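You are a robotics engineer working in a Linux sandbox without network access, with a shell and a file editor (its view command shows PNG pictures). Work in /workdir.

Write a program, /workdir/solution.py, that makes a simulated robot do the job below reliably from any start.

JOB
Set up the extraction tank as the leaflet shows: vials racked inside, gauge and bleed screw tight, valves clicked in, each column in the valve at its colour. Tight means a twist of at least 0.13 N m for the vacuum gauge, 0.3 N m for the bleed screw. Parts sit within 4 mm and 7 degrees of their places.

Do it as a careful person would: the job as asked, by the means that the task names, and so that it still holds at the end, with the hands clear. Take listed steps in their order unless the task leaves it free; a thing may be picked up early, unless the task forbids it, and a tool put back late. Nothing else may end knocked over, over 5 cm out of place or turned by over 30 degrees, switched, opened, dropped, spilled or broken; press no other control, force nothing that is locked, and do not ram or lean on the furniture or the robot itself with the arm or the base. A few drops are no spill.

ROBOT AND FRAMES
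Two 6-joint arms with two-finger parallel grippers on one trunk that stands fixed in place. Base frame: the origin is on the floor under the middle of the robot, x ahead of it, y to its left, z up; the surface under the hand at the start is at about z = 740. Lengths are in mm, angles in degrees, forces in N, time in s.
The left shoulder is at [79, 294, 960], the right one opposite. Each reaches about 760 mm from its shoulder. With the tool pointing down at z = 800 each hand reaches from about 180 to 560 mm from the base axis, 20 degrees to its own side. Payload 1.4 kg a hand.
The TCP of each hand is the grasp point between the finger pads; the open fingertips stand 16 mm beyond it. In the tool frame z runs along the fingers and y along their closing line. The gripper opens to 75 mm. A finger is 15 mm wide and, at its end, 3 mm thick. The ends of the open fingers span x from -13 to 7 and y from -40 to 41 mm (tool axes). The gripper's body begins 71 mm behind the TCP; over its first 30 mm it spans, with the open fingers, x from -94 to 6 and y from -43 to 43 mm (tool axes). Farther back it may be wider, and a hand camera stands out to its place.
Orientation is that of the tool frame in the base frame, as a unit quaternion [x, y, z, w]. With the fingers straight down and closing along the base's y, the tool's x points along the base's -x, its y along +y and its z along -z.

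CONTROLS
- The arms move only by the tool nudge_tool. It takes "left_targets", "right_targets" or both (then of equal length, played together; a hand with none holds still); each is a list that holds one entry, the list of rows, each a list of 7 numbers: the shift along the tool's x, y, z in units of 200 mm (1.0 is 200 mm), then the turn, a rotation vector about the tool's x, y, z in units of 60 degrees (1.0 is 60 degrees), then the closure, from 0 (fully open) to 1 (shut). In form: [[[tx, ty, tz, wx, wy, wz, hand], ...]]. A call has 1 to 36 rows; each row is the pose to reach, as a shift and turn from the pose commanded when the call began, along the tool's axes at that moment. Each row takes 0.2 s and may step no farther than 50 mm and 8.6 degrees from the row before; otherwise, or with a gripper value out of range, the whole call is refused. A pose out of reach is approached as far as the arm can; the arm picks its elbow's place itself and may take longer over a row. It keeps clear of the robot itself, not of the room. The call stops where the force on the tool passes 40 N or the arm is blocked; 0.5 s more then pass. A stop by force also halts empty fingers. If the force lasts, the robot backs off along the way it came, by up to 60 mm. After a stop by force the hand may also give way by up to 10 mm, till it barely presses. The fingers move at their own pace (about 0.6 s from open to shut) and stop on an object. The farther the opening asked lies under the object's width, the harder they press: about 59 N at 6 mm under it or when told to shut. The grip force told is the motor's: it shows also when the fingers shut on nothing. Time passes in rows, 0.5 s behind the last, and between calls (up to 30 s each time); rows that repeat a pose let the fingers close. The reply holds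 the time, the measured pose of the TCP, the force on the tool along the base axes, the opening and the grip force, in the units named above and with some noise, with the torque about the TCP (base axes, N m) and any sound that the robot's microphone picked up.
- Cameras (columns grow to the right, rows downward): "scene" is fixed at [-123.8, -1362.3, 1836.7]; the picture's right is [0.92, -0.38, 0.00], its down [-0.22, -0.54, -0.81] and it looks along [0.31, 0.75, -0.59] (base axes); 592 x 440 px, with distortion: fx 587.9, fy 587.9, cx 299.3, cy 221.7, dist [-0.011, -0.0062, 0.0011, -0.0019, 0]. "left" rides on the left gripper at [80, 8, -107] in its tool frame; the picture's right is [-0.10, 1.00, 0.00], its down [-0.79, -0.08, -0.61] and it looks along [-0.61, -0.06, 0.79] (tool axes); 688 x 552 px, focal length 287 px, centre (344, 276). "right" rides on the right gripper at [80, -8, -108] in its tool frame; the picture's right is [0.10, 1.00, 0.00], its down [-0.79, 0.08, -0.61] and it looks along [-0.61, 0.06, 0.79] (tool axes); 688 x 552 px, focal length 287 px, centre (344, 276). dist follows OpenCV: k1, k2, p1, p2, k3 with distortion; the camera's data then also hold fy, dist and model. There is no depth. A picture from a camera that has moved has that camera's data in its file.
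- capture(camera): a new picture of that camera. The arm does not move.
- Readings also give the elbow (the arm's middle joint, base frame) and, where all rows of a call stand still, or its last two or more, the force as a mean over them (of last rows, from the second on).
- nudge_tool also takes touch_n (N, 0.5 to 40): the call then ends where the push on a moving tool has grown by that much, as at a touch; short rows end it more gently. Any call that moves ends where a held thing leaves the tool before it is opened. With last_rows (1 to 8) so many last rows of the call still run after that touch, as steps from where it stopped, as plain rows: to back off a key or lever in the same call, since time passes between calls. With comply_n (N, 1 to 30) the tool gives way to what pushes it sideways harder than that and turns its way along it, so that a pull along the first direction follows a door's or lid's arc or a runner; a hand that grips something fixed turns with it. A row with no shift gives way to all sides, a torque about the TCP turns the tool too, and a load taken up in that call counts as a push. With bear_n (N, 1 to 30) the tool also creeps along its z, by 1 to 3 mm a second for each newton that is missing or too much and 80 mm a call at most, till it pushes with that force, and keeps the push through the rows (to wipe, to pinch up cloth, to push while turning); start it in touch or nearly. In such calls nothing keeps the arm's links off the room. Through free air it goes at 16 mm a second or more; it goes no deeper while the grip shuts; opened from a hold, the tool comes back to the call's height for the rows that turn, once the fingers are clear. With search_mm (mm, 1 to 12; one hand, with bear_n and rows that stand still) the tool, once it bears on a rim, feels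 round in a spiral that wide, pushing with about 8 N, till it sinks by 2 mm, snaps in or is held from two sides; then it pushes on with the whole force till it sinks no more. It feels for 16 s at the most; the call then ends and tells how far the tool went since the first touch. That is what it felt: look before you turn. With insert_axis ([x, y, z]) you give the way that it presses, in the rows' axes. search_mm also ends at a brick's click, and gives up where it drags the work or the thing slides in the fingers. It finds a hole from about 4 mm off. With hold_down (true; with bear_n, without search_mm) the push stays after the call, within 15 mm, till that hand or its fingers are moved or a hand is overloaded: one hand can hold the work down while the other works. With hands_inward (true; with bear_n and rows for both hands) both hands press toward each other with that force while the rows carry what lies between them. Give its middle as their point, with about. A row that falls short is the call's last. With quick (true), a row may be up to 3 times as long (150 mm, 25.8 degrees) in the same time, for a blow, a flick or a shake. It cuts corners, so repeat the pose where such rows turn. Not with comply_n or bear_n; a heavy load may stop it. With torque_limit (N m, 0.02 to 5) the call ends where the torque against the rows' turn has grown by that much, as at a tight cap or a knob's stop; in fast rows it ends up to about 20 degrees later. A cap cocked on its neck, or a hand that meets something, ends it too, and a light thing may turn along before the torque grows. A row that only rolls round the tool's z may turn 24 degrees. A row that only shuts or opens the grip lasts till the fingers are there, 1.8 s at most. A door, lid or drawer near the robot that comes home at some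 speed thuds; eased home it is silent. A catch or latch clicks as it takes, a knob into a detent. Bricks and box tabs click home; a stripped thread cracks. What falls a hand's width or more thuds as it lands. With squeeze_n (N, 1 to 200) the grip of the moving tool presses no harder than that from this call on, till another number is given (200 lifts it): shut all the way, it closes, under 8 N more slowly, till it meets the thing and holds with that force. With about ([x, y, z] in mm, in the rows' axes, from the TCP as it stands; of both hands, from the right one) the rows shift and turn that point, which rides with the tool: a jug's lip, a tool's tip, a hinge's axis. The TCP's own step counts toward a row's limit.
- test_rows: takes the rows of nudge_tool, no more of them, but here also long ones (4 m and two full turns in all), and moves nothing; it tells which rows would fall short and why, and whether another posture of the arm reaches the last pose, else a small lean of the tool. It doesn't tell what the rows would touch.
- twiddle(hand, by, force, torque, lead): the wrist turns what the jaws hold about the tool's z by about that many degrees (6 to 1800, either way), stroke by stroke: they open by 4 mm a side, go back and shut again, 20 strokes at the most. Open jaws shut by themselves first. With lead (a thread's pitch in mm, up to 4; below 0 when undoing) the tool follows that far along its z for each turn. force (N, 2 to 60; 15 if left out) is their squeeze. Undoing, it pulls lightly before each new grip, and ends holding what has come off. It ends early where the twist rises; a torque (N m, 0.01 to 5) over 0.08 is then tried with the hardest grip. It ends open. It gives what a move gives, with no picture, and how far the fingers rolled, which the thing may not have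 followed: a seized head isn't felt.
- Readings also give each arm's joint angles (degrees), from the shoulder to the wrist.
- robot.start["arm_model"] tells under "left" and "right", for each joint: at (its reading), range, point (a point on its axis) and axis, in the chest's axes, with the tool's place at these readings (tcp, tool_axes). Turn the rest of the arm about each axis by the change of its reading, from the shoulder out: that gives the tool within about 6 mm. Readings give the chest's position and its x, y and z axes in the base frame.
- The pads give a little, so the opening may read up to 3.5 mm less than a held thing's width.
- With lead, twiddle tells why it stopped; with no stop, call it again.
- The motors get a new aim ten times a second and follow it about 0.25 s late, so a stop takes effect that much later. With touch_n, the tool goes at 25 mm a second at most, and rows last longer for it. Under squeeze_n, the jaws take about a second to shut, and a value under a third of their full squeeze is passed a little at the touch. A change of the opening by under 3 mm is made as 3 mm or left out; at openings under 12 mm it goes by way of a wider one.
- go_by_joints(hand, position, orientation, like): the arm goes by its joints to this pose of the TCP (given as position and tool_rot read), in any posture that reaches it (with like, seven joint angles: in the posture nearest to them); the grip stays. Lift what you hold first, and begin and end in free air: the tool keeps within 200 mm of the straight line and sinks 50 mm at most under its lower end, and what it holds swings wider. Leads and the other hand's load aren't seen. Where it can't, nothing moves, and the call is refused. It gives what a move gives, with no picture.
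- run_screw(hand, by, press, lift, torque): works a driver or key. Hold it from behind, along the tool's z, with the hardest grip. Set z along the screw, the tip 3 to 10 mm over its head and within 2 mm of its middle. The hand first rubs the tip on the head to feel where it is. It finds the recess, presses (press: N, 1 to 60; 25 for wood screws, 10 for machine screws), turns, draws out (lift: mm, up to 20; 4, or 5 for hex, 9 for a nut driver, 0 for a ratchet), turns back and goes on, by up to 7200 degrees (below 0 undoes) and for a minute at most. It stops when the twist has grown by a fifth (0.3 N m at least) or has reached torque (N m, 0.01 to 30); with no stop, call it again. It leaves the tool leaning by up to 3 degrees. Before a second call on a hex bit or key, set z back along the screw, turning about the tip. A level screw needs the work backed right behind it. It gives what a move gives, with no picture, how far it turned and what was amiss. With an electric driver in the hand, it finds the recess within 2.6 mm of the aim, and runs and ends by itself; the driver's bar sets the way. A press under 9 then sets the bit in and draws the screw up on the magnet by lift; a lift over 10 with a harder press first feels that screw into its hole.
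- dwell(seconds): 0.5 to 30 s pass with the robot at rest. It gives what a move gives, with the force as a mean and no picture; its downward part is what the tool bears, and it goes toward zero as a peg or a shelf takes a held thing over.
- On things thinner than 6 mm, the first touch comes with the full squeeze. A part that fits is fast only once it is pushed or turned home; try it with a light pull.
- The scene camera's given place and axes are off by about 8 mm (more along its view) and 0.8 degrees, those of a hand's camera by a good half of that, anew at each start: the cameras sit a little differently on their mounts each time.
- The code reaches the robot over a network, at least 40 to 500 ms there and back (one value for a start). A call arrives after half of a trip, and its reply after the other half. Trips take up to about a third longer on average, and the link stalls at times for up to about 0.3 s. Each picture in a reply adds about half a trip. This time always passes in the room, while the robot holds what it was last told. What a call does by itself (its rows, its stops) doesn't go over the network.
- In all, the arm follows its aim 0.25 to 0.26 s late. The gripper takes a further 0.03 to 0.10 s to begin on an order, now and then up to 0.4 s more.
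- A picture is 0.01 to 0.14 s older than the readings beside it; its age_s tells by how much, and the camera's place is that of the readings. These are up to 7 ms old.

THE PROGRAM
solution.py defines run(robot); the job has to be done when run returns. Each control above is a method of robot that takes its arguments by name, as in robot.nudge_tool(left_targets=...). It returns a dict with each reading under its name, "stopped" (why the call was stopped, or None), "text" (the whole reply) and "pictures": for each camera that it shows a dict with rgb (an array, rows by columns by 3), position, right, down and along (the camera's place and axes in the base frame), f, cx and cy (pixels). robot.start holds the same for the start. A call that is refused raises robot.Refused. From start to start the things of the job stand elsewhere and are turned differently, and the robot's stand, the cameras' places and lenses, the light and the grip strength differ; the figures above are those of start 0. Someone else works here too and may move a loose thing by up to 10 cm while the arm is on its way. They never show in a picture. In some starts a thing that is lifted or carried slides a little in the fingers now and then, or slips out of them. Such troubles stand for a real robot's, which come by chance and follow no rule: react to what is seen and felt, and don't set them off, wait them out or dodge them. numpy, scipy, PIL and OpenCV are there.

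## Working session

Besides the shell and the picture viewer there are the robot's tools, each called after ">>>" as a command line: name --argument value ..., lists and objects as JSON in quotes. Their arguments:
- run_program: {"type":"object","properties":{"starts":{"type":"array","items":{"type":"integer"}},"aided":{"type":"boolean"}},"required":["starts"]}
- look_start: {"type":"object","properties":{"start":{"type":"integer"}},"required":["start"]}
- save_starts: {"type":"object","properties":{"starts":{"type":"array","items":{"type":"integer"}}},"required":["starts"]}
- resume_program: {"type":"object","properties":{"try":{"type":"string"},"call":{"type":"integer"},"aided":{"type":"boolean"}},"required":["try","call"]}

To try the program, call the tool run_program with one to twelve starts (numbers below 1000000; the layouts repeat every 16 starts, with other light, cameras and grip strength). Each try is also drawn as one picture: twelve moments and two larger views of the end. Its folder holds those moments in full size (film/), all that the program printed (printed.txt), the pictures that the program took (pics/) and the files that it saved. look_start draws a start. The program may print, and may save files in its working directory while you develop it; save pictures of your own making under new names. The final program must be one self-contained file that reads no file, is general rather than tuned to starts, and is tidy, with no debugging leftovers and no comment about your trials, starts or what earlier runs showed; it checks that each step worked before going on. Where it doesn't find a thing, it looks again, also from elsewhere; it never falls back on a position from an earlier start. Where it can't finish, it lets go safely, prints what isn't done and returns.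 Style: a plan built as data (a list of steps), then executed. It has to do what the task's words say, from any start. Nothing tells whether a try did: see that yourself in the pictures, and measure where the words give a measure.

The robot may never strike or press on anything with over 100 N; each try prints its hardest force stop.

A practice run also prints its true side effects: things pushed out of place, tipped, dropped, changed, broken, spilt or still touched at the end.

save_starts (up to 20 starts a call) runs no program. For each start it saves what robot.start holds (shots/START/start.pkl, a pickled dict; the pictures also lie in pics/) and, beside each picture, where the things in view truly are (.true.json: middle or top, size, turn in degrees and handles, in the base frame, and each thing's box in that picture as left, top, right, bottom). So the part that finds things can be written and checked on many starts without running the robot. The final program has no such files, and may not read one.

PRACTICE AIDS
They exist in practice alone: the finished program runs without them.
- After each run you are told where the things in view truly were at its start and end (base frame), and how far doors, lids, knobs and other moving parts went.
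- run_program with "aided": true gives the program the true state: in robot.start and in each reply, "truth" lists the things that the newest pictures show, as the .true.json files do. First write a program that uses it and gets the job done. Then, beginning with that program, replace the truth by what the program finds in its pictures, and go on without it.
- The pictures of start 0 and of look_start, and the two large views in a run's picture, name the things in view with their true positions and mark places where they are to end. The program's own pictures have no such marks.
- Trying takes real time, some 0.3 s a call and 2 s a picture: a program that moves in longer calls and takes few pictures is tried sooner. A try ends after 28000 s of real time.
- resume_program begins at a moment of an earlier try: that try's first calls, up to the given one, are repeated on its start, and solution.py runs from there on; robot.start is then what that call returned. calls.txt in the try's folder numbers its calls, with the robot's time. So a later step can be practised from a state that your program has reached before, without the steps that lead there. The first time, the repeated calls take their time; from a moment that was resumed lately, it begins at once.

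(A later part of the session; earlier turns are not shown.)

View /workdir/runs/018_start79/film/04_140s.png

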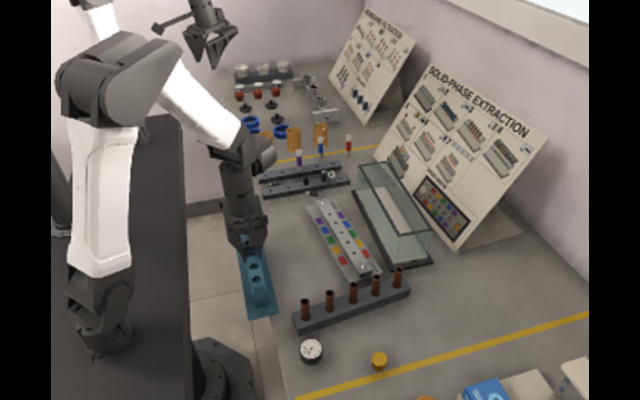

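```bash
cd /workdir; export OPENBLAS_NUM_THREADS=1; for s in 64 65 66 68 69 70 73 74 75 83 87; do echo == $s; awk '/STEP drawing the tank within/,/STEP vial 1/' runs/018_start$s/log.txt | grep "STEP\|plan \|bench at\|carry\|DRAW\|draw\|PRINT" | cut -c1-170; done
```

```text
== 64
  26    52 STEP drawing the tank within reach
  26    52  plan rack [ 338.8 -143.9  774.3] axis [-0.  0.  1.] right a0 w28 [ 0.  0. 48.] cost 0.5   0.0s
  35    99   carry (290 -147 818 y90 p1) open 27.5 [-1.3 -1.1 23.2] lean 0.2
  41   106  plan lid [ 459.  -127.4  758.9] axis [0. 0. 1.] right a0 w30 [-2.  0. 25.] cost 0.5   0.0s
  49   119   carry (370 -128 794 y89 p0) open 29.7 [-0.5 -1.  24.5] lean 0.3
  74   169  drawn [ 582.6 -127.3  741.3] -> [ 470.9 -126.3  741.5] goal [ 470.  -127.3  740. ] yaw 89.6
  74   169 STEP the rack in the tank
  74   169  plan rack [ 290.1 -143.4  774.3] axis [ 0. -0.  1.] right a-12 w28 [ 0.  0. 48.] cost 6.5   0.1s
  84   194   carry (474 -125 903 y90 p12) open 27.5 [ 5.1  4.  93.3] lean 0.9
 108   228 STEP drawing the tank nearer
 108   228  plan lid [ 367.7 -126.5  759.1] axis [ 0. -0.  1.] right a0 w30 [-2.  0. 25.] cost 0.5   0.0s
 118   244   carry (301 -150 794 y-270 p0) open 29.7 [ 1.1  0.1 22.6] lean 0.3
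 143   291  drawn [ 470.9 -126.5  741.7] -> [ 406.6 -127.9  741.6] goal [ 400.  -126.5  740. ] yaw 89.8
 143   291 STEP vial 1 in the rack
== 65
  26    45 STEP drawing the tank within reach
  31    92   bench at 276 False
  35    99   bench at 292 True
  35    99  plan rack [ 345.3 -265.3  774. ] axis [0. 0. 1.] right a0 w28 [ 0.  0. 48.] cost 0.7   0.0s
  43   110   carry (309 -266 816 y90 p1) open 27.5 [ 1.2 -0.5 21.9] lean 0.2
  49   116  plan lid [ 468.2 -248.6  758.9] axis [0. 0. 1.] right a0 w30 [-2.  0. 25.] cost 0.7   0.0s
  57   127   carry (382 -246 791 y90 p0) open 29.7 [-0.6  0.3 22.5] lean 0.6
  63   133  plan valve [525.  -68.7 745.6] axis [-0.8  0.6 -0. ] left a-45 w14 [ 4.6  0.  27.3] cost 16.7 STOP [402.6 -12.8 745. ] strip  3.8s
  85   189   carry (392 -15 792 y-150 p-45) open 12.8 [-2.1  2.9 18.7] lean 1.6
 114   244  drawn [ 613.1 -214.5  741.3] -> [ 479.7 -227.5  741.5] goal [ 479.1 -229.5  740. ] yaw -89.5
 114   244 STEP the rack in the tank
 114   244  plan rack [ 306.2 -266.9  774.3] axis [0. 0. 1.] right a12 w28 [ 0.  0. 48.] cost 7.0   0.2s
 127   272   carry (483 -227 903 y-269 p11) open 27.5 [ 3.7 -2.  96.9] lean 1.2
 157   314 STEP drawing the tank nearer
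 157   314  plan lid [ 380.7 -248.5  759.2] axis [0. 0. 1.] right a0 w30 [-2.  0. 25.] cost 0.7   0.0s
 165   326   carry (314 -247 794 y-270 p-0) open 29.7 [ 2.  -0.6 23.6] lean 0.1
 191   371  drawn [ 480.  -227.2  741.8] -> [ 414.6 -252.8  741.4] goal [ 409.2 -252.2  740. ] yaw -89.5
 191   371 STEP vial 1 in the rack
== 66
  27    48 STEP drawing the tank within reach
  27    48  plan lid [332.1 -28.7 758.8] axis [0. 0. 1.] left a0 w30 [ 2.  0. 25.] cost 0.4   0.0s
  35    90   carry (314 -28 790 y-90 p-0) open 29.8 [-1.8 -0.1 20.1] lean 0.5
  41    96  plan valve [375.9 135.2 746. ] axis [ 0.9 -0.5 -0. ] right a90 w32 [-4.9  0.8 16.1] cost 19.2 STOP [ 457.4 -301.3  747.2] None  6.2s
  59   142   carry (433 -302 776 y-91 p3) open 31.9 [-7.8  0.5 16.9] lean 1.4
  84   180  drawn [476.4 -14.6 741.2] -> [415.2 -17.3 740.9] goal [415.4 -14.6 740. ] yaw -90.0
  84   180 STEP the rack in the tank
  84   180  plan rack [237.2 -11.2 773.6] axis [0. 0. 1.] left a12 w28 [ 0.  0. 48.] cost 6.2   0.2s
  96   203   carry (416 -18 906 y-90 p13) open 27.5 [ 3.  -2.7 99.1] lean 1.3
 112   224 STEP drawing the tank nearer
 112   224 STEP vial 1 in the rack
== 68
  26    50 STEP drawing the tank within reach
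  26    50  plan lid [ 384.6 -222.1  758.7] axis [0. 0. 1.] right a0 w30 [-2.  0. 25.] cost 0.6   0.0s
  35   101   carry (358 -222 793 y90 p0) open 30.0 [-1.1  1.  22.1] lean 0.4
  61   147  drawn [ 495.1 -219.   741.3] -> [ 458.1 -222.1  741.4] goal [ 454.7 -224.   740. ] yaw 90.4
  61   147 STEP the rack in the tank
  61   147  plan rack [ 261.5 -232.2  774. ] axis [0. 0. 1.] right a12 w28 [ 0.  0. 48.] cost 6.6   0.2s
  71   172   carry (459 -223 902 y-270 p12) open 27.6 [ 2.5  0.6 94.4] lean 0.9
  86   192 STEP drawing the tank nearer
  86   192  plan lid [ 356.4 -222.5  758.9] axis [ 0. -0.  1.] right a0 w30 [-2.  0. 25.] cost 0.6   0.0s
  94   204   carry (300 -221 793 y90 p0) open 30.0 [-0.5  0.4 22.2] lean 0.3
 125   264  drawn [ 458.3 -222.2  741.5] -> [ 404.3 -226.3  741.6] goal [ 400.  -227.2  740. ] yaw 91.1
 125   264 STEP vial 1 in the rack
== 69
  26    50 STEP drawing the tank within reach
  31    93   bench at 276 False
  35   101   bench at 292 False
  35   101  plan rack [ 359.8 -191.5  774.2] axis [0. 0. 1.] right a0 w28 [ 0.  0. 48.] cost 0.6   0.0s
  45   116   carry (324 -192 815 y-270 p0) open 27.6 [ 0.4  0.2 22.9] lean 0.1
  51   123  plan lid [ 488.9 -177.3  758.7] axis [0. 0. 1.] right a0 w30 [-2.  0. 25.] cost 0.6   0.0s
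  59   136   carry (397 -177 795 y-270 p0) open 29.7 [-0.2  0.1 24.2] lean 0.3
  85   192  drawn [ 658.6 -168.8  740.9] -> [ 500.6 -184.3  741.1] goal [ 494.3 -183.8  740. ] yaw 89.9
  85   192 STEP the rack in the tank
  85   192  plan rack [ 320.3 -191.1  773.6] axis [ 0. -0.  1.] right a-12 w28 [ 0.  0. 48.] cost 6.9   0.2s
  96   220   carry (504 -182 901 y89 p13) open 27.6 [ 3.3 -1.1 93.8] lean 0.8
 113   245 STEP drawing the tank nearer
 117   255   bench at 280 False
 117   255  plan lid [ 395.9 -177.8  759. ] axis [0. 0. 1.] right a0 w30 [-2.  0. 25.] cost 0.5   0.0s
 125   267   carry (329 -176 794 y-269 p0) open 29.7 [ 1.5  1.6 24.6] lean 0.3
 150   317  drawn [ 500.6 -183.8  741.4] -> [ 424.7 -187.8  741.5] goal [ 424.4 -188.8  740. ] yaw 90.5
 150   317 STEP vial 1 in the rack
== 70
  26    47 STEP drawing the tank within reach
  26    47  plan rack [ 319.6 -152.7  774.1] axis [-0.  0.  1.] right a0 w28 [ 0.  0. 48.] cost 0.5   0.0s
  35    93   carry (297 -153 815 y-270 p-0) open 27.6 [-1.1  0.  20.6] lean 0.2
  41    99  plan lid [ 423.4 -144.6  759. ] axis [0. 0. 1.] right a0 w30 [-2.  0. 25.] cost 0.5   0.0s
  49   110   carry (371 -146 792 y90 p-0) open 29.8 [-2.6 -1.5 22.6] lean 0.4
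  74   156  drawn [ 578.4 -130.6  741.3] -> [ 475.8 -139.9  741.5] goal [ 473.  -140.6  740. ] yaw -90.1
  74   156 STEP the rack in the tank
  74   156  plan rack [ 296.6 -152.2  774. ] axis [ 0. -0.  1.] right a12 w28 [ 0.  0. 48.] cost 6.4   0.1s
  84   178   carry (478 -140 905 y90 p12) open 27.6 [ 3.6  1.9 98.1] lean 1.0
  98   196 STEP drawing the tank nearer
  98   196  plan lid [ 372.9 -143.8  759.2] axis [0. 0. 1.] right a0 w30 [-2.  0. 25.] cost 0.5   0.0s
 106   208   carry (303 -142 794 y-270 p-0) open 29.8 [-0.1  0.8 22. ] lean 0.1
 131   251  drawn [ 475.7 -139.6  741.6] -> [ 406.  -140.5  741.6] goal [ 400.  -139.6  740. ] yaw -90.0
 131   251 STEP vial 1 in the rack
== 73
  26    51 STEP drawing the tank within reach
  26    51  plan rack [307.4 -54.4 774.3] axis [-0.  0.  1.] right a0 w28 [ 0.  0. 48.] cost 0.3   0.0s
  35   101   carry (290 -55 815 y90 p1) open 27.5 [-1.4  1.2 21.4] lean 0.2
  41   108  plan lid [435.3 -40.7 759.1] axis [0. 0. 1.] right a0 w30 [-2.  0. 25.] cost 0.4   0.0s
  49   120   carry (369 -39 790 y-270 p0) open 29.7 [-1.2 -0.4 21.2] lean 0.3
  74   170  drawn [594.6 -29.8 741.2] -> [471.3 -35.5 741.5] goal [470.  -34.8 740. ] yaw -90.3
  74   170 STEP the rack in the tank
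  74   170  plan rack [291.5 -54.1 774.2] axis [ 0. -0.  1.] right a12 w28 [ 0.  0. 48.] cost 7.1   0.1s
  84   192   carry (473 -35 904 y89 p12) open 27.5 [ 2.9  1.6 95.6] lean 0.7
  97   210 STEP drawing the tank nearer
  97   210  plan lid [369.5 -39.4 759.1] axis [0. 0. 1.] left a0 w30 [ 2.  0. 25.] cost 0.4   0.0s
 106   234   carry (302 -41 796 y-90 p0) open 29.7 [ 1.8 -1.1 23.3] lean 0.4
 131   279  drawn [471.  -35.5 741.7] -> [401.4 -51.5 741.8] goal [400.  -50.5 740. ] yaw -90.5
 131   279 STEP vial 1 in the rack
== 74
  56   159 STEP drawing the tank within reach
  56   159  plan rack [ 310.1 -117.   774.2] axis [0. 0. 1.] right a0 w28 [ 0.  0. 48.] cost 0.5   0.0s
  65   211   carry (293 -119 815 y-270 p-0) open 27.6 [-1.8 -1.8 20.8] lean 0.5
  71   219  plan lid [ 480.2 -101.8  758.9] axis [0. 0. 1.] right a0 w30 [-2.  0. 25.] cost 0.6   0.0s
  81   236   carry (369 -130 792 y89 p0) open 29.7 [-1.3  1.  21.4] lean 0.3
 106   289  drawn [607.9 -84.  741.4] -> [473.4 -86.3 741.1] goal [470. -84. 740.] yaw 90.0
 106   289 STEP the rack in the tank
 106   289  plan rack [ 294.3 -116.5  774.1] axis [ 0. -0.  1.] right a12 w28 [ 0.  0. 48.] cost 6.5   0.1s
 133   365   carry (502 -162 897 y-91 p14) open 27.6 [-1.6 -2.2 89.1] lean 0.9
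 147   386 STEP drawing the tank nearer
 147   386  plan lid [ 370.8 -130.8  759.1] axis [0. 0. 1.] right a0 w30 [-2.  0. 25.] cost 0.5   0.0s
 157   412   carry (299 -126 792 y90 p0) open 29.7 [-1.2  2.6 20.7] lean 0.5
 182   462  drawn [ 503.5 -161.2  741.7] -> [ 404.5 -161.8  741.7] goal [ 400.  -161.2  740. ] yaw -89.7
 182   462 STEP vial 1 in the rack
== 75
  26    51 STEP drawing the tank within reach
  31    97   bench at 276 False
  35   104   bench at 292 True
  35   104  plan rack [ 351.5 -107.8  774.1] axis [0. 0. 1.] right a0 w28 [ 0.  0. 48.] cost 0.5   0.0s
  43   117   carry (307 -107 816 y-270 p1) open 27.5 [-0.5  1.2 21.2] lean 0.4
  49   124  plan lid [ 479.6 -122.7  759.1] axis [0. 0. 1.] right a0 w30 [-2.  0. 25.] cost 0.5   0.0s
  59   140   carry (384 -120 795 y90 p1) open 29.8 [ 1.4  0.8 23.7] lean 0.5
  65   147  plan valve [506.3  33.  742.9] axis [-1.   0.1  0. ] left a90 w32 [-4.5  2.  16.1] cost 17.4 STOP [324.8 104.4 747.2] None  5.1s
  83   190   carry (312 91 774 y-45 p0) open 31.8 [-2.3 -0.1 16.1] lean 0.2
 108   243  drawn [ 630.  -109.8  741.3] -> [ 484.2 -110.4  741.1] goal [ 479.1 -109.8  740. ] yaw 90.1
 108   243 STEP the rack in the tank
 108   243  plan rack [ 307.4 -108.9  774. ] axis [0. 0. 1.] right a12 w28 [ 0.  0. 48.] cost 7.1   0.1s
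 118   268   carry (487 -108 906 y90 p12) open 27.5 [ 3.9 -2.2 99.6] lean 0.5
 142   302 STEP drawing the tank nearer
 142   302  plan lid [ 381.4 -122.9  759.2] axis [0. 0. 1.] right a0 w30 [-2.  0. 25.] cost 0.5   0.0s
 150   315   carry (314 -121 792 y-270 p0) open 29.8 [ 1.3  0.3 21.2] lean 0.5
 175   363  drawn [ 483.9 -109.4  741.3] -> [ 417.5 -118.6  741.7] goal [ 412.4 -119.4  740. ] yaw 90.5
 175   363 STEP vial 1 in the rack
== 83
  53   136 STEP drawing the tank within reach
  53   136  plan rack [191.    6.1 774.4] axis [0. 0. 1.] left a12 w28 [-34.   0.  48.] cost 15.1   0.3s
  64   180   carry (225 46 817 y-90 p11) open 29.9 [ 0.8  0.4 23.3] lean 0.1
  70   187  plan lid [324.5 -43.3 759.2] axis [0. 0. 1.] right a0 w30 [-2.  0. 25.] cost 0.3   0.0s
  81   212   carry (301 -40 794 y90 p0) open 29.9 [ 0.4  1.9 21.1] lean 0.4
 106   256  drawn [465.4 -24.7 741.6] -> [404.  -24.  741.5] goal [400.  -24.7 740. ] yaw -89.2
 106   256 STEP the rack in the tank
 106   256  plan rack [221.4   6.9 773.7] axis [0. 0. 1.] left a12 w28 [ 0.  0. 48.] cost 7.8   0.2s
 116   276   carry (403 -18 910 y-89 p12) open 27.6 [  0.    1.9 100.6] lean 1.0
 131   294 STEP drawing the tank nearer
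 131   294 STEP vial 1 in the rack
== 87
  26    51 STEP drawing the tank within reach
  31    97   bench at 276 False
  31    97  plan rack [ 378.6 -113.4  774.4] axis [-0.  0.  1.] right a0 w28 [ 0.  0. 48.] cost 0.5   0.0s
  39   110   carry (317 -112 817 y-269 p1) open 27.6 [-0.2  2.5 23.5] lean 0.8
  45   117  plan valve [375.3  42.2 746.6] axis [-1.  -0.1  0. ] right a-90 w14 [ 4.5  0.  23.5] cost 15.1 STOP [ 382.8 -364.8  747.2] None  3.9s
  57   146   carry (382 -341 784 y-90 p1) open 12.7 [-0.7 -1.  24.6] lean 0.3
  63   153  plan lid [493.2 -81.9 759.1] axis [0. 0. 1.] right a-12 w30 [-1.   0.  25.3] cost 1.2   0.0s
  74   175   carry (390 -86 793 y90 p12) open 29.8 [-1.6 -1.6 23.5] lean 0.3
  99   227  drawn [627.1 -57.5 741.2] -> [496.7 -57.3 741.4] goal [491.1 -57.5 740. ] yaw 90.2
  99   227 STEP the rack in the tank
  99   227  plan rack [ 315.7 -113.5  773.8] axis [ 0. -0.  1.] right a12 w28 [-34.   0.  48.] cost 11.8   0.1s
 116   270   carry (499 -89 918 y90 p13) open 27.6 [  5.3   2.1 109.6] lean 2.2
 129   288 STEP drawing the tank nearer
 133   299   bench at 280 False
 133   299  plan lid [391.6 -80.9 759.2] axis [0. 0. 1.] right a0 w30 [-2.  0. 25.] cost 0.4   0.0s
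 141   311   carry (321 -77 796 y-269 p1) open 29.8 [-0.5  2.5 24.1] lean 0.8
 166   359  drawn [496.6 -56.9 741.5] -> [425.5 -58.5 741.7] goal [418.1 -56.9 740. ] yaw 89.7
 166   359 STEP vial 1 in the rack
```

```bash
cd /workdir; cat dev/topview.py | head -40; cat dev/show.py | head -60; cat dev/head.py
```

```text
from plan_test import *
def top(B,s=1.0,box=((130,-560),(760,380)),extra=()):
    (x0,y0),(x1,y1)=box; im=np.full((int((x1-x0)*s),int((y1-y0)*s),3),170,np.uint8)
    P=lambda p:np.c_[(y1-p[:,1])*s,(x1-p[:,0])*s]
    items=[]
    for shape,T in [(t.shape,t.pose()) for t in B.known()]+list(extra):
        tones=iter(shape.tones)
        for c,o in zip(shape.corners,shape.opaque):
            if o: items.append((apply(T,c),next(tones)))
        for x,y,r,lo,hi in shape.rods:
            a=np.linspace(0,6.28,20); items.append((apply(T,np.vstack([np.c_[x+r*np.cos(a),y+r*np.sin(a),0*a+z] for z in(lo,hi)])),next(tones)))
    for pts,tone in sorted(items,key=lambda i:i[0][:,2].max()):
        cv2.fillConvexPoly(im,cv2.convexHull((P(pts)*16).astype(np.int32)),tuple(float(v) for v in np.clip(tone[::-1]*170,0,255)),cv2.LINE_AA,4)
    for y in(-300,300):
        for r in(470,): cv2.circle(im,tuple(int(v) for v in P(np.array([[60,y]]))[0]),int(r*s),(0,0,0),1)
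    return im
if __name__=='__main__':
    ims=[]
    for s in map(int,sys.argv[1:]):
        body,B,arms,eyes=load(s); im=top(B,.75); cv2.putText(im,str(s),(5,20),0,.7,(0,0,0),2); ims.append(im)
    sheet(ims,2,'v/top.png')
"""show.py run call[,call..] [scale] [crop radius] [kind]: pictures of a run with the belief drawn in"""
from rep import *
def picture(run,call,s=1.,r=None,kind=None,wire=True,cache={}):
    if run not in cache: cache[run]=load_calls(run)[1],pickle.load(open(f'runs/{run}/looks.pkl','rb'))
    calls,L=cache[run]; k=max(i for i in range(min(call,len(calls))) if calls[i][0]=='capture'); p=list(full(calls[k][2])['pictures'].values())[0]
    im=np.ascontiguousarray(cv2.resize(p['rgb'][...,::-1],None,fx=s,fy=s,interpolation=cv2.INTER_CUBIC)); c=np.array([344,276]); at=np.array([344,150])
    for l in [l for l in L if l['call']==k+1]:
        eye=l['eye']; best=1e9
        for kd,T,sh in l['things']:
            P=(apply(T,SHAPES[kd].edges(apply(inverse(T),eye[:3,3]),3 if s<3 else 1.5)[0])-eye[:3,3])@eye[:3,:3]; P=P[P[:,2]>30]
            px=c-.5+p['f']*P[:,:2]/P[:,2:]
            if kd==kind and len(P) and P[:,2].mean()<best: best=P[:,2].mean(); at=px.mean(0)
            for q in px[(np.abs(px-c)<400).all(1)] if wire else (): cv2.circle(im,tuple(np.round(((q+.5)*s-.5)*16).astype(int)),int(7*s**.5),(0,255,0) if sh is None or sh>.55 else (0,0,255),-1,cv2.LINE_AA,4)
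    if r: x,y=int(np.clip(at[0],r,688-r)*s),int(np.clip(at[1],r,552-r)*s); r=int(r*s); im=im[y-r:y+r,x-r:x+r]
    im=np.ascontiguousarray(im[::-1,::-1]); cv2.putText(im,'%s %d'%(run[-7:],k+1),(4,14),0,.45,(0,255,255),1); return im
if __name__=='__main__':
    a=sys.argv[1:]; s=float(a[2]) if len(a)>2 else .7; r=int(a[3]) if len(a)>3 else None
    ims=[picture(a[0],int(c.rstrip('n')),s,r,a[4] if len(a)>4 else None,c[-1]!='n') for c in a[1].split(',')]
    sheet(ims,max(1,min(len(ims),1500//ims[0].shape[1])),'v/a.png')

# ======== development only
import pickle, time, sys, traceback, re
np.set_printoptions(precision=1,suppress=True,linewidth=190)
LOG=open('log.txt','w'); REC=[None]; LOOKS=[]; TRUTH=[]; STATES=[]
def say(*a): print('%4d %5.0f'%(len(REC[0].calls),REC[0].clock) if REC[0] else '',*a,file=LOG,flush=True)
class Recorder:
    """keeps every call and reply, so that a run can be replayed offline"""
    def __init__(s,robot): s.r=robot; s.start=robot.start; s.Refused=robot.Refused; s.calls=[]; s.npic=0; s.clock=0; REC[0]=s
    def __getattr__(s,name):
        def call(**k):
            if s.clock>min(LIMIT,T0[0]+STEP_LIMIT): raise Overtime()
            try: r=getattr(s.r,name)(**k)
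            except s.r.Refused as e: s.calls.append((name,k,str(e))); say('REFUSED',name,e); raise
            small=r
            if r.get('pictures'): small={**r,'pictures':{n:{**p,'rgb':s.npic} for n,p in r['pictures'].items()}}
            s.calls.append((name,k,small)); s.npic+=name=='capture'; s.clock=r.get('clock',s.clock)
            if r.get('truth'): TRUTH[:]=r['truth']
            if name not in('capture','test_rows'):
                t=' | '.join(l for l in r['text'].split('\n') if l.strip() and not l.startswith(('stops so','hardest')) and ('reach' in l or not re.match(r'(clock|left|right|chest)[ _:]',l)))
                if t or r['stopped']: say('     <%s>'%name,r['stopped'] or '',t[:400])
            return r
        return call
    def save(s):
        pickle.dump((dict(s.start),s.calls),open('calls.pkl','wb')); pickle.dump(LOOKS,open('looks.pkl','wb')); pickle.dump(STATES,open('states.pkl','wb'))
def dump(belief):
    return dict(things=[(t.kind,None if t.local is None else t.pose(),t.sunk_to,t.lost) for t in belief.things if t.shape],area=belief.area,
                hands={n:(h.errors,h.camera.local) for n,h in belief.hands.items()})
def state(job):
    B=job.belief; idx=lambda t:None if t is None else t.name if isinstance(t,Hand) else B.things.index(t)
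    return dict(call=len(REC[0].calls),things=[(t.kind,t.local,idx(t.parent),t.lost,t.sunk_to,t.fast,t.goal and tuple(t.goal._replace(host=idx(t.goal.host)))) for t in B.things],area=B.area,cov=B.cov.astype(np.float32),
                hands={n:dict(errors=h.errors,grey=h.grey,held=idx(h.held),gripped=h.gripped,drive={k:np.copy(v) for k,v in vars(h.drive).items() if k not in('chain','name')}) for n,h in B.hands.items()})
def restore(job,S):
    B=job.belief; get=lambda i:None if i is None else B.hands[i] if isinstance(i,str) else B.things[i]
    for t,(k,local,parent,lost,sunk,fast,goal) in zip(B.things,S['things']): t.local,t.parent,t.lost,t.sunk_to,t.fast,t.goal=local,get(parent),lost,sunk,fast,goal and Seat(get(goal[0]),*goal[1:])
    B.area,B.cov=S['area'],S['cov'].astype(float)
    for n,h in B.hands.items():
        d=S['hands'][n]; h.errors,h.grey,h.held,h.gripped=d['errors'],d['grey'],get(d['held']),d['gripped']
        for k,v in d['drive'].items(): setattr(h.drive,k,v if v.ndim else v.item())
        h.q,h.opening=h.drive.q,h.drive.opening
def true(name):
    return [(t['centre'],t['yaw'],t['tilt']) for t in TRUTH if name in t['name']]
def which(robot):
    S={0:-123.8,1:343.5,2:180.3,3:-171.7,4:141.2,5:171.1,6:-85.6,7:166.2,8:221.7,9:230.7,10:51.,11:19.2,12:-40.2,13:57.6,14:71.9,15:260.1}
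    return min(S,key=lambda k:abs(S[k]-robot.start['pictures']['scene']['position'][0]))
def trace(cls,name,after=None,before=None):
    if not hasattr(cls,name): return
    f=getattr(cls,name)
    def g(self,*a,**k):
        b=before(self,*a,**k) if before else None
        r=f(self,*a,**k)
        if after:
            t=after(self,r,b,*a,**k)
            if t: say(*t)
        return r
    setattr(cls,name,g)
def rel(t,seat):
    return t.pose()[:3,3]-seat_frame(seat)[:3,3], 'lean %.1f'%offset_from(t,seat)[2]
def posed(T): return '(%d %d %d y%.0f p%.0f)'%(*T[:3,3],heading(T[:3,1])-90,np.degrees(np.arctan2(T[:3,2]@cross(T[:3,1],UP),-T[2,2])))
def alpha(g): return np.degrees(np.arctan2(g.frame[0,2],-g.frame[2,2]))
def _look(s,r,b,hand,*a,**k):
    LOOKS.append(dict(call=len(REC[0].calls),eye=hand.camera.pose(),things=[(t.kind,t.pose(),r.get(t)) for t in s.belief.known()]))
    held=[h.held for h in s.belief.hands.values() if h.held]
    o=['  look',hand.name[0],' '.join('%s%.2f'%(t.kind[:3],v) for t,v in r.items() if v<.6 or t in held)]
    if held and b is not None: o+=['shift',held[0].local[:3,3]-b[:3,3],'%.1fdeg'%gap(held[0].local,b)[1]]
    return o
trace(Eyes,'look',_look,lambda s,hand,*a,**k:next((h.held.local for h in s.belief.hands.values() if h.held),None))
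trace(Eyes,'side_look',lambda s,r,b,h,p:['  side look',b,'->',off(h),'lean %.1f'%offset_from(h.held,SEAT[0])[2]],lambda s,h,p:off(h))
trace(Eyes,'relocate',lambda s,r,b,t,*a,**k:['  RELOCATED' if t.lost or b is None or norm(b-t.middle())>4 else '  stays',t.kind,b,'->',t.middle(),'axis',t.pose()[:3,2],'LOST'*bool(t.lost),t.parent and t.parent.kind],lambda s,t,*a,**k:(say('  relocate',t.kind),None if t.local is None else t.middle())[1])
trace(Eyes,'slide',lambda s,r,b,v,t:r and ['  SLID',t.kind,len(v),r[1]])
trace(Eyes,'bears_out',lambda s,r,b,t,v:['  found' if r else '  PHANTOM',t.kind,t.middle()])
trace(Eyes,'comb',None,lambda s,t,*a:say('  COMB',t.kind))
_shown=is_shown
def is_shown(t,sights,*a):
    r=_shown(t,sights,*a)
    if not r: say('  not shown',t.kind,t.middle(),[round(sh[t],2) for sh in sights if t in sh])
    return r
trace(Planner,'plan',lambda s,r,b,seat,*a,**k:[' plan',s.thing.kind,s.thing.middle(),'axis',s.thing.pose()[:3,2]]+([r[1].name,'a%.0f w%.0f'%(alpha(r[2]),r[2].width),apply(r[2].frame,PADS),'cost %.1f'%r[0],'' if r[3] is seat else 'STOP %s %s'%(seat_frame(r[3])[:3,3],r[3].host and r[3].host.kind)] if r else ['NO PLAN'])+['TIGHT'*(s.tight<0),'%.1fs'%(time.process_time()-b)],lambda *a,**k:time.process_time())
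trace(Hands,'upright_grip',lambda s,r,b,t,*a:[' upright',t.kind,r[0].name,'a%.0f'%alpha(r[1]),apply(r[1].frame,PADS)])
trace(Hands,'straddle',lambda s,r,b,h,t,g,*a,**k:['  straddle',posed(r.frame),'err',(h.pose()-r.frame)[:3,3],'open %.0f'%r.opening] if r else ['  MOVED',t.kind])
trace(Hands,'grasp',lambda s,r,b,h,t,g,*a,**k:r and ['  grasp %.1f/%.1f %.0fN'%(h.opening,g.width,h.drive.grip_force)])
trace(Hands,'carry',lambda s,r,b,h,seat,*a,**k:['  carry',posed(h.pose()),'open %.1f'%h.opening,*rel(h.held,seat)])
SEAT=[None]
trace(Hands,'carry',None,lambda s,h,seat:SEAT.__setitem__(0,seat))
trace(Hands,'grasp',lambda s,r,b,h,t,g:r and t.kind=='valve' and t.goal and abs(h.source.frame[2,2])>.9 and ['  axis before',h.source.frame[:3,2]*57])
trace(Hands,'click',None,lambda s,h,t,g,seat:SEAT.__setitem__(0,seat))
def off(h):
    T=seat_frame(SEAT[0]); return h.held.pose()[:3,3]-T[:3,3]
trace(Hands,'lower',lambda s,r,b,h,g,*a,**k:['   lower',b,'->',off(h),'F',h.drive.force],lambda s,h,g,*a,**k:off(h))
trace(Hands,'bear',lambda s,r,b,h,f0,f1:f1 and h.held and ['    push %.0f'%f1,off(h),'F',h.drive.force,'lean %.1f'%offset_from(h.held,SEAT[0])[2]])
trace(Hands,'swing',lambda s,r,b,h,T,c,a0,a1,n=0,*a,**k:n and ['   swing %.0f..%.0f'%(a0,a1),r,'at %.0f'%np.degrees(angle_about(UP,T[:3,1],h.pose()[:3,1])),'ft %.2f'%h.drive.torque[2],'err',(h.pose()-turned(T,c,a1))[:3,3],'o %.1f %.0fN'%(h.opening,h.drive.grip_force)])
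trace(Hands,'feels_bench',lambda s,r,b,h,x,y:['  bench at %.0f'%x,r])
trace(Hands,'has_entered',lambda s,r,b,h,seat,*a,**k:['  entered' if r else '  NOT ENTERED',*rel(h.held,seat),'fast'*bool(h.held.fast)])
trace(Hands,'transfer',lambda s,r,b,h,t,g,seat:[' put' if r else ' NOT PUT',t.kind,*rel(t,seat)])
trace(Hands,'tighten',lambda s,r,b,t,seat:[' tightened',t.kind,*rel(t,seat)])
trace(Hands,'abandon',None,lambda s,h:say('  ABANDON',h.held.kind))
trace(Hands,'draw',lambda s,r,b,t,g,*a,**k:[' drawn',b,'->',t.pose()[:3,3],'goal',g[:3,3],'yaw %.1f'%heading(t.pose()[:3,0])],lambda s,t,*a,**k:t.pose()[:3,3])
trace(Eyes,'check_ends',lambda s,r,b,v,t:b@t.pose()[:3,2]<0 and ['  FLIPPED',t.kind,t.middle()],lambda s,v,t:t.pose()[:3,2])
trace(Eyes,'has_come_along',lambda s,r,b,*a:r and ['  CAME ALONG'])
trace(Hands,'sink',lambda s,r,b,h,*a:['   sink',b,'->',off(h),'F',h.drive.force],lambda s,h,*a:off(h))
LIMIT=3400; STEP_LIMIT=750; T0=[0]
class Overtime(BaseException): pass
def execute(robot,plan,S=None):
    robot=Recorder(robot); job=Job(robot); failed=0
    if S: restore(job,S)
    try:
        for step in plan:
            say('STEP',step[0]); T0[0]=robot.clock; STATES.append((step[0],state(job)))
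            if not perform(job,*step):
                STATES.append(('failed',state(job))); print('FAILED',step[0]); failed+=1
                break
            if step[1] is Job.survey: pickle.dump(dump(job.belief),open('survey.pkl','wb')); say('lost',[t.kind for t in job.belief.things if t.lost])
            robot.save()
        perform(job,'clear',Job.stand_clear)
        for t in job.belief.known():
            if t.parent is not None: say('final',t.kind,t.local[:3,3],t.local[:3,2]*57)
    except (Exception,Overtime): say(traceback.format_exc()); print(traceback.format_exc()[-300:])
    finally: robot.save(); _print('clock %.0f pics %d cpu %.0f'%(robot.clock,robot.npic,time.process_time()))
def run(robot): execute(robot,PLAN)
_print=print
def print(*a,**k):
    if 'file' not in k: say('PRINT',*a)
    if 'file' not in k and sys.exc_info()[0] not in(None,Trouble,Overtime): say('BUG',traceback.format_exc())
    _print(*a,**k)
```

```bash
cd /workdir; cat src/f_eyes.py
```

```text
# ---------------------------------------------------------------- looking

PARTS = {"lid": 1, "rack": 1, "tank": 1, "strip": 2, "tray": 1, "vial": 5, "gauge": 1, "screw": 1, "valve": 5,
         **dict.fromkeys(COLOURS, 1)}
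SIGHT = np.array([-0.34, 0.0, 0.94])              # a line of sight that passes under the fingers, in the tool frame

EVERYWHERE = [[-np.inf] * 2, [np.inf] * 2]
SWINGS = [0, -8, 8, -16, 16, -24, 24]             # degrees by which a long thing may have swung between the pads

# Looks for the left hand, mirrored for the right: where to (the later ones from the lid), yaw, pitch and height of the hand.
FIRST_LOOKS = [((450, 50), -22, 8, 230), ((350, 60), -55, 0, 230), ((520, 40), -20, 25, 230), ((430, -60), -45, 10, 230),
               ((430, 200), 0, 10, 230)]
ROUND_LOOKS = [((-60, 265), 0, 10, 165), ((105, 255), -15, 20, 160), ((20, 160), -60, 20, 165), ((-60, 290), 35, 15, 170),
               ((20, 70), -5, 30, 180)]
EXTRA_LOOKS = [((150, 170), -10, 30, 160), ((-150, 170), -70, 5, 160), ((0, 230), -100, 10, 160), ((60, 340), 20, 25, 180),
               ((-110, 330), 70, 10, 170), ((-130, 0), -30, 5, 160), ((130, 0), -35, 35, 170)]


class Eyes:
    """Takes pictures and keeps the belief in step with them."""

    def __init__(self, body, belief, arms):
        self.body, self.belief, self.arms = body, belief, arms
        self.parts = {kind: [belief.add(kind) for _ in range(count)] for kind, count in PARTS.items()}
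        self.random = np.random.default_rng(0)

    def snap(self, hand):
        picture = self.body.robot.capture(camera=hand.name)["pictures"][hand.name]
        return View(self.belief, hand, picture, self.body.readings())

    def vantage(self, hand, target, yaw, pitch, height):
        """A posture from which a point is well in view, as near to the asked one as the arm gets."""
        R = tool((0, 0, 0), yaw, pitch)[:3, :3]
        place, sight = target - R @ hand.camera.local[:3, 3], R @ SIGHT
        place += sight * (BENCH + height - place[2]) / sight[2]
        easy = hand.chain.points[0] + 300 * unit((target - hand.chain.points[0]) * [1, 1, 0])
        easy = np.array([max(easy[0], 300), easy[1], 950])
        room = Room(self.belief, hand)
        for share in np.linspace(0, 1, 25):
            q = hand.solve(frame(place + share * (easy - place), R))
            if q is not None and hand.leeway(q) > 3 and room.passage(q, FULL_OPENING) > 15:
                return q
        return None

    def views_of(self, hand, looks, origin=(0, 0, 0)):
        """Pictures from a list of looks that is given for the left hand."""
        for (x, y), yaw, pitch, height in looks:
            self.arms.park(self.belief.other(hand))
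            target = np.array([origin[0] + x, origin[1] + hand.side * y, max(origin[2], BENCH + 10)])
            q = self.vantage(hand, target, hand.side * yaw, pitch, height)
            if q is not None:
                self.arms.travel(hand, q, None if hand.held else FULL_OPENING)
                yield self.snap(hand)

    def absorb(self, view, doubt=None, moving=True):
        """Fits all known things that a picture shows; gives the share of each one's edges that is there."""
        belief, camera, shares = self.belief, view.hand.camera, {}
        belief.advance(view.readings)
        for thing in sorted(belief.known(), key=lambda thing: -thing.shape.radius):
            if norm(thing.middle() - camera.pose()[:3, 3]) > (600 if thing.big else 420):
                continue
            wide = belief.doubt(thing, camera) + spread(1.5, 0.4 if thing.big else 2) if doubt is None else doubt
            fit = Fit(view, thing, thing.pose(), wide, belief.scene(thing))
            if thing is view.hand.held and (fit.support < 0.75 or belief.surprise(fit) > 20):
                fit = self.fit_slid(view, fit)
            if fit.amount > (25 if thing.big else 8):
                behind_glass = thing.root().kind == "tank" and thing.kind in ("rack", "vial")
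                shares[thing] = fit.support + 0.15 * behind_glass
                if fit.support > 0.55:
                    jolted = belief.surprise(fit) > 30
                    if moving and thing.parent is None:
                        belief.loosen(thing, resting_doubt(thing, 2 if jolted else 0.1, 0.3), thing.middle())
                    elif moving and jolted and fit.support > 0.65:
                        belief.loosen(thing, seated_doubt(thing, 1.5), thing.middle())
                    if belief.surprise(fit) < 40:
                        belief.update(fit)
        return shares

    def fit_slid(self, view, fit):
        """Tries whether a held thing has slid or swung in the fingers; gives the fit to go by."""
        belief, thing, cov = self.belief, fit.thing, self.belief.cov.copy()
        pads, closing = view.hand.pose()[:3, 3], view.hand.pose()[:3, 1]
        surprising = fit.support > 0.72 and belief.surprise(fit) > 20
        belief.loosen(thing, spread([5, 1, 5], [4, 4, 2]) if thing.big else grip_doubt(5, 12), pads)
        doubt = fit.doubt + belief.doubt(thing, view.hand.camera)
        swung = [twisted(thing.pose(), np.r_[0, 0, 0, np.radians(angle) * closing], pads) for angle in (SWINGS if thing.big else [0])]
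        slid = max((Fit(view, thing, T, doubt, belief.scene(thing)) for T in swung), key=lambda fit: fit.support)
        # A slide along the line of sight hardly shows, so it takes more proof.
        unseen = abs(slid.moved[:3] @ unit(thing.middle() - fit.eye[:3, 3])) * (not thing.big)
        if surprising or slid.support > max(0.7 - 0.1 * thing.big, fit.support + 0.1 + 0.015 * unseen):
            belief.loosen(thing, grip_doubt(0, 12 * thing.big), pads)
            return max(fit, slid, key=lambda fit: fit.support)
        belief.cov = cov
        return fit

    def check_ends(self, view, thing):
        """From afar a valve, a column or the screw looks much the same end for end; tries which way round it is."""
        belief, (_, margin, least), flip = self.belief, ENDS[thing.kind], end_for_end(thing.kind)
        doubt = belief.doubt(thing, view.hand.camera) + spread(1.5, 3)
        same, flipped = (Fit(view, thing, thing.pose() @ T, doubt, belief.scene(thing)) for T in (np.eye(4), flip))
        surplus = flipped.support - same.support - margin
        if surplus > 0 and flipped.support > 0.72 - 0.4 * surplus and min(same.amount, flipped.amount) > least:
            thing.local = thing.local @ flip
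            belief.reset(thing, 0.0)
            belief.loosen(thing, spread(1.5, 3), thing.middle())

    def slide_of(self, views, thing, mover, axis, slides):
        """How far some pictures show a thing to have slid with a mover; it is tried at several slides along an axis."""
        belief, start, along, rated = self.belief, mover.local, np.r_[axis, 0, 0, 0], [(0.45, 0.0)]
        scatter = spread(1.5, 0.4 + 2 * axis[2]) + 5.5 ** 2 * np.outer(along, along)
        for slide in slides:
            mover.local, fits = shifted(start, slide * axis), []
            for view in views:
                belief.advance(view.readings)
                fits.append(Fit(view, thing, thing.pose(), belief.doubt(thing, view.hand.camera) + scatter, belief.scene(thing)))
            amounts, supports, moves = np.array([(fit.amount, fit.support, fit.moved @ along) for fit in fits]).T
            if amounts.sum() > (25 if thing.big else 12) and supports.any():
                rated.append((np.average(supports, weights=amounts) - 0.07 * (slide != 0),
                              slide + np.average(moves, weights=amounts * supports)))
        mover.local = start
        return max(rated)[1]

    def has_come_along(self, hand, host):
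        """Whether a host has been drawn up by the thing that was to be lifted out of it."""
        return self.slide_of([self.snap(hand)], host, host, UP, range(0, 60, 12)) > 6

    def slide(self, views, thing):
        """A long thing pushed along its length looks much the same, and so does a vial at any height in its hole.

        Gives what has moved in such a way and by how much, or None."""
        if thing.big:
            axis = unit(thing.pose()[:3, 0] * [1, 1, 0])
            slide = self.slide_of(views, thing, thing.root(), axis, SLOTS)
            return (thing.root(), slide * axis) if abs(slide) > 8 else None
        if thing.kind == "vial" and thing.parent is not None:
            bottom = 5 - thing.local[2, 3]
            slide = max(bottom, self.slide_of(views, thing, thing, UP, [mm for mm in range(-36, 48, 12) if mm > bottom - 8]))
            return (thing, slide * UP) if abs(slide) > (5 if len(views) > 1 else 11) else None
        return None

    def look(self, hand, wanted=None):
        if hand.held:
            self.belief.loosen(hand.held, grip_doubt(0.6, 1.2), hand.pose()[:3, 3])
        view = self.snap(hand)
        if wanted is not None and self.slide([view], wanted):
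            return {wanted: 0.0}
        for thing in self.belief.known():
            loose = thing.parent is None and is_reversible(thing.kind, thing.pose()) if thing.kind in COLOURS else not thing.fast
            if thing.kind in ENDS and loose and norm(thing.middle() - view.eye()[:3, 3]) < 230:
                self.check_ends(view, thing)
        shares = self.absorb(view)
        for thing, share in shares.items():
            thing.misses = thing.misses + 1 if share < 0.3 else 0
        return shares

    def side_look(self, hand, place):
        """Has the other hand look from the side at what a hand holds over a place."""
        belief, seer, foot = self.belief, self.belief.other(hand), hand.held.pose()[:3, 3]
        points, own = np.array([place + 2 * UP, foot + 3 * UP, hand.held.middle()]), unit(foot - hand.camera.pose()[:3, 3])
        scene, options = belief.scene(hand.held), []
        for yaw, pitch in product(range(-110, 31, 20), (20, 42)):
            q = self.vantage(seer, foot, seer.side * yaw, pitch, foot[2] - BENCH + 125 - pitch)
            if q is not None:
                eye = seer.forward(q)[0] @ seer.camera.local
                rays, way = unit(points - eye[:3, 3]), norm(foot - eye[:3, 3])
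                hidden = cast(scene + [(seer.shape, seer.forward(q)[0])], eye[:3, 3], rays)[0] < way - 25
                if not hidden[1] and (rays @ eye[:3, 2] > 0.8).all():
                    options.append((norm(cross(own, rays[1])) * norm(rays[1, :2]) / way / (1 + hidden.sum()), q))
        if options:
            self.arms.travel(seer, max(options, key=lambda option: option[0])[1], FULL_OPENING)
            belief.loosen(hand.held, grip_doubt(0.8, 1.5), hand.pose()[:3, 3])
            self.look(seer)
            self.arms.park(seer)

    def nearest_hand(self, place):
        """The hand on the side of a place, unless that one is holding something."""
        hand = self.belief.hands["left" if place[1] > 0 else "right"]
        return self.belief.other(hand) if hand.held else hand

    def circle(self, hand, thing, place=None):
        """Pictures of a thing, or of a place on it, from the three sides with the nearest and most open view."""
        place, options, views = thing.middle() if place is None else place, [], []
        self.arms.park(self.belief.other(hand))
        points, scene = apply(thing.pose(), thing.shape.extremes), [] if thing.big else self.belief.scene(thing, hand)
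        points = (points + thing.middle()) / 2
        for yaw in (0, -55, 55, -100, 100, -145, 145):
            q = self.vantage(hand, place, heading(place - hand.chain.points[0]) + yaw, 15 if yaw else 10, place[2] - BENCH + 140)
            if q is not None:
                eye = hand.forward(q)[0] @ hand.camera.local
                way, askance = norm(place - eye[:3, 3]), np.degrees(np.arccos(unit(place - eye[:3, 3]) @ eye[:3, 2]))
                hidden = np.mean(cast(scene, eye[:3, 3], unit(points - eye[:3, 3]))[0] < np.linalg.norm(points - eye[:3, 3], axis=1) - 3)
                options.append((way / 100 + 2 * hidden + max(0, askance - 25) / 8 + abs(yaw) / 200, yaw, q))
        for _, _, q in sorted(sorted(options, key=lambda option: option[0])[:3], key=lambda option: option[1]):
            self.arms.travel(hand, q, None if hand.held else FULL_OPENING)
            views.append(self.snap(hand))
        return views

    def sights(self, views, **options):
        """Takes in some pictures; gives for each the shares of the things that it shows."""
        sights = [self.absorb(view, **options) for view in views]
        self.arms.sync()
        return sights

    def review(self, wanted):
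        """Looks for any loose thing that the last pictures have failed to show, and for a wanted one if it is lost."""
        for thing in self.belief.known():
            if thing.misses > 1 and thing.parent is None and thing is not wanted:
                self.relocate(thing, far=False)
        if wanted.local is None:
            self.comb(wanted, self.belief.hands["right"])
        elif wanted.root().lost:
            self.relocate(wanted.root())

    def relocate(self, thing, hand=None, far=True):
        """Looks for a thing that may not be where it is believed to be: first close by, then all over the bench."""
        belief, last = self.belief, thing.middle()
        hand, thing.misses = hand or self.nearest_hand(last), 0
        views, doubted = self.circle(hand, thing), not thing.lost
        if doubted and (slide := self.slide(views, thing)):
            mover, shift = slide
            belief.put(mover, shifted(mover.pose(), shift), resting_doubt(mover, 4) if mover.big else seated_doubt(mover, 2), mover.parent)
        sights = self.sights(views)
        if doubted and not is_shown(thing, sights) and thing.parent is not None:
            if is_shown(thing.root(), sights) or is_shown(thing.parent, sights):
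                belief.loosen(thing, seated_doubt(thing, 4), last)
            else:
                self.relocate(thing.root(), hand)
                views = self.circle(hand, thing)
            sights = self.sights(views)
        if thing.lost or not is_shown(thing, sights):
            belief.lose(thing)
            before = thing.local
            found = self.seek(thing, views, within(last[:2] + [[-130], [130]])) and self.bears_out(thing, views)
            if far and not found:
                self.comb(thing, hand)
            elif not found:
                thing.local = before
                thing.lost = not (thing.big and doubted)
        self.arms.sync()

    def comb(self, thing, hand):
        """Looks for a lost thing all over the job's part of the bench."""
        belief, views, phantoms = self.belief, [], []
        origin = np.r_[self.random.uniform(-40, 40, 2) + [belief.area[:, 0].mean(), self.parts["lid"][0].middle()[1]], 0]
        for (looks, farther), seer in product(((ROUND_LOOKS, 0), (EXTRA_LOOKS, 50)), (hand, belief.other(hand))):
            for view in self.views_of(seer, looks, origin):
                self.absorb(view)
                views = views[-9:] + [view]
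            for _ in range(2):
                if not self.seek(thing, views, within(belief.area + [[-130, -130 - farther], [60 + farther, 130 + farther]], phantoms)):
                    break
                phantoms.append(thing.middle()[:2])
                if self.bears_out(thing, views):
                    return
        self.arms.sync()
        raise Trouble("the %s is nowhere to be seen" % thing.name)

    def bears_out(self, thing, views):
        """Whether close pictures, which are added to some others, show a thing that was found in those; if not, it is lost again."""
        belief = self.belief
        self.sights(views, moving=False)
        close = self.circle(self.nearest_hand(thing.middle()), thing)
        views += close
        if not is_shown(thing, self.sights(close)):
            belief.lose(thing)
            self.seek(thing, close, within(thing.middle()[:2] + [[-30], [30]]))
            if not is_shown(thing, self.sights(close, moving=False), 0.68):
                belief.lose(thing)
                return False
        if belief.area is not None:
            belief.area = np.sort(np.vstack([belief.area, thing.middle()[:2]]), 0)[[0, -1]]
        return True

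    def seek(self, thing, views, zone):
        """Looks in some pictures for a lost thing: by what it carries, in its seat, on the bench and on top of other things."""
        belief, seat = self.belief, thing.goal
        load = [other for other in belief.things if other.big and other.parent is thing]
        if load:
            top = max(load, key=lambda other: other.local[2, 3])
            for seen in Search(belief, views, Relief([], top.pose()[2, 3] - BENCH)).find({top.kind: 1}, zone, True):
                T = min((seen.local @ frame(R=spin(angle)) for angle in (0, 180)), key=lambda T: gap(T, top.pose())[1])
                T = T @ inverse(top.local)
                belief.put(thing, frame([*T[:2, 3], BENCH], spin(heading(T[:3, 0]))), spread([4, 4, 0.3], [0.15, 0.15, 1.5]))
            return not thing.lost
        if seat and seat.host and not seat.host.root().lost:
            search, mouth = Search(belief, views), seat_frame(seat)[2, 3] + seat.depth
            seen, support = max((search.verify(thing.kind, shifted(seat_frame(seat), height * UP), mouth - BENCH)
                                 for height in (0, seat.slack - 2)), key=lambda pair: pair[1])
            if support > 0.55 - 0.12 * thing.big and is_in(seen, seat._replace(slack=seat.slack + 5)):
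                belief.put(thing, seen.local, seated_doubt(thing, 2), seat.host)
                thing.sunk_to = mouth
                return True
        thing.fast = False
        return not self.find([thing], views, zone, (None, Relief(belief.known())))

    def find(self, things, views, zone, reliefs=(None,)):
        """Looks in some pictures for things that are lost; gives those that stay so."""
        for thorough, relief in product((False, True), reliefs):
            kinds = [thing.kind for thing in things]
            wanted = {kind: kinds.count(kind) for kind in kinds}
            for seen in Search(self.belief, views, relief).find(wanted, zone, thorough) if kinds else ():
                thing = min((thing for thing in things if thing.kind == seen.kind),
                            key=lambda thing: 0 if thing.local is None else norm(thing.middle() - seen.middle()))
                self.belief.put(thing, seen.local, resting_doubt(seen, 4))
                thing.sunk_to = seen.sunk_to
                things = [thing for thing in things if thing.lost]
        return things

    def register(self, hand):
        """Finds the lid with one hand's camera, and from it the gross errors of that arm."""
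        belief, lid = self.belief, self.parts["lid"][0]
        for view in self.views_of(hand, FIRST_LOOKS):
            self.fit_fingers(view)
            known, lid.lost = not lid.lost, True
            found = Search(belief, [view]).candidates("lid", 2, within_reach)
            lid.lost = not known
            belief.advance(view.readings)
            for score, T, _ in found[:1]:
                along = np.r_[unit(T[:3, 3] - view.eye()[:3, 3]), 0, 0, 0]
                fit = Fit(view, lid, T, spread(3, 3.5) + 15 ** 2 * np.outer(along, along), belief.scene(lid))
                if fit.support > (0.55 if score > 0.26 else 0.78) and fit.amount > 60:
                    if not known:
                        belief.put(lid, T, spread([30, 30, 0.3], [0.15, 0.15, 10]))
                    belief.update(fit)
                    return view
        raise Trouble("the lid is nowhere to be seen")

    def fit_fingers(self, view):
        hand = view.hand
        self.belief.advance(view.readings)
        fit = FingerFit(view, hand, hand.pose(), self.belief.doubt(hand, hand.camera), [])
        if fit.support > 0.7:
            self.belief.update(fit)

    def replay(self, views):
        """Estimates everything anew from the same pictures, now that more is known to be in them."""
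        belief = self.belief
        belief.forget_arms()
        for thing in belief.known():
            belief.put(thing, thing.local, resting_doubt(thing, 8))
        for hand in belief.hands.values():
            for view in [view for view in views if view.hand is hand][:2]:
                self.fit_fingers(view)
        return self.sights(views, doubt=spread(2.5, 1), moving=False)

    def survey(self):
        """Finds all parts, and the errors of the arms."""
        belief, lid, views, phantoms = self.belief, self.parts["lid"][0], [], []
        hands = sorted(belief.hands.values(), key=lambda hand: hand.side)
        for looks in (ROUND_LOOKS, EXTRA_LOOKS, []):
            for hand in hands:
                if looks is ROUND_LOOKS:
                    views.append(self.register(hand))
                for view in self.views_of(hand, looks, lid.middle()):
                    views.append(view)
                    self.absorb(view, moving=False)
            for big in (True, True, False):
                if wanted := [thing for thing in belief.things if thing.lost and thing.big == big]:
                    box = extent(thing for thing in belief.known() if thing.big) + [[-150, -200], [40, 200]]
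                    self.find(wanted, views, within(EVERYWHERE if big else box, phantoms))
                    sights = self.replay(views)
                    doubtful = [thing for thing in wanted if not thing.lost and not is_shown(thing, sights, 0.7)]
                    if not big:
                        belief.area = area_of([thing for thing in belief.known() if thing not in doubtful])
                    for thing in doubtful:
                        if not self.bears_out(thing, views):
                            phantoms.append(thing.middle()[:2])
                            belief.forget(thing)
            if not any(thing.lost for thing in belief.things):
                return


def is_shown(thing, sights, least=0.55):
    """Whether the best two of some pictures bear out where a thing is believed to be."""
    shares = sorted(shares[thing] for shares in sights if thing in shares)
    return bool(shares) and np.mean(shares[-2:]) > least


def extent(things):
    corners = np.vstack([apply(thing.pose(), thing.shape.extremes)[:, :2] for thing in things])
    return np.array([corners.min(0), corners.max(0)])


def area_of(things):
    """The part of the bench that some things take up; a holder's end, which is easily mistaken, doesn't count toward its front."""
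    area = extent(things)
    area[0, 0] = extent(thing for thing in things if thing.kind not in HOLDERS)[0, 0]
    return area


def grip_doubt(mm, degrees):
    """A held thing slides between the pads and turns about their closing line."""
    return spread([mm, 0.05 * mm, mm], [0.12 * degrees, degrees, 0.12 * degrees])


def seated_doubt(thing, mm):
    return spread(mm, 70 * mm / (thing.shape.radius + 15))


def within(box, but=()):
    """A zone to search in: a box, less the surroundings of some places."""
    return lambda places: (within_reach(places) & ((places > box[0]) & (places < box[1])).all(1)
                           & (np.linalg.norm(places[:, None] - [(0, 0), *but], axis=2).min(1) > 20))
```

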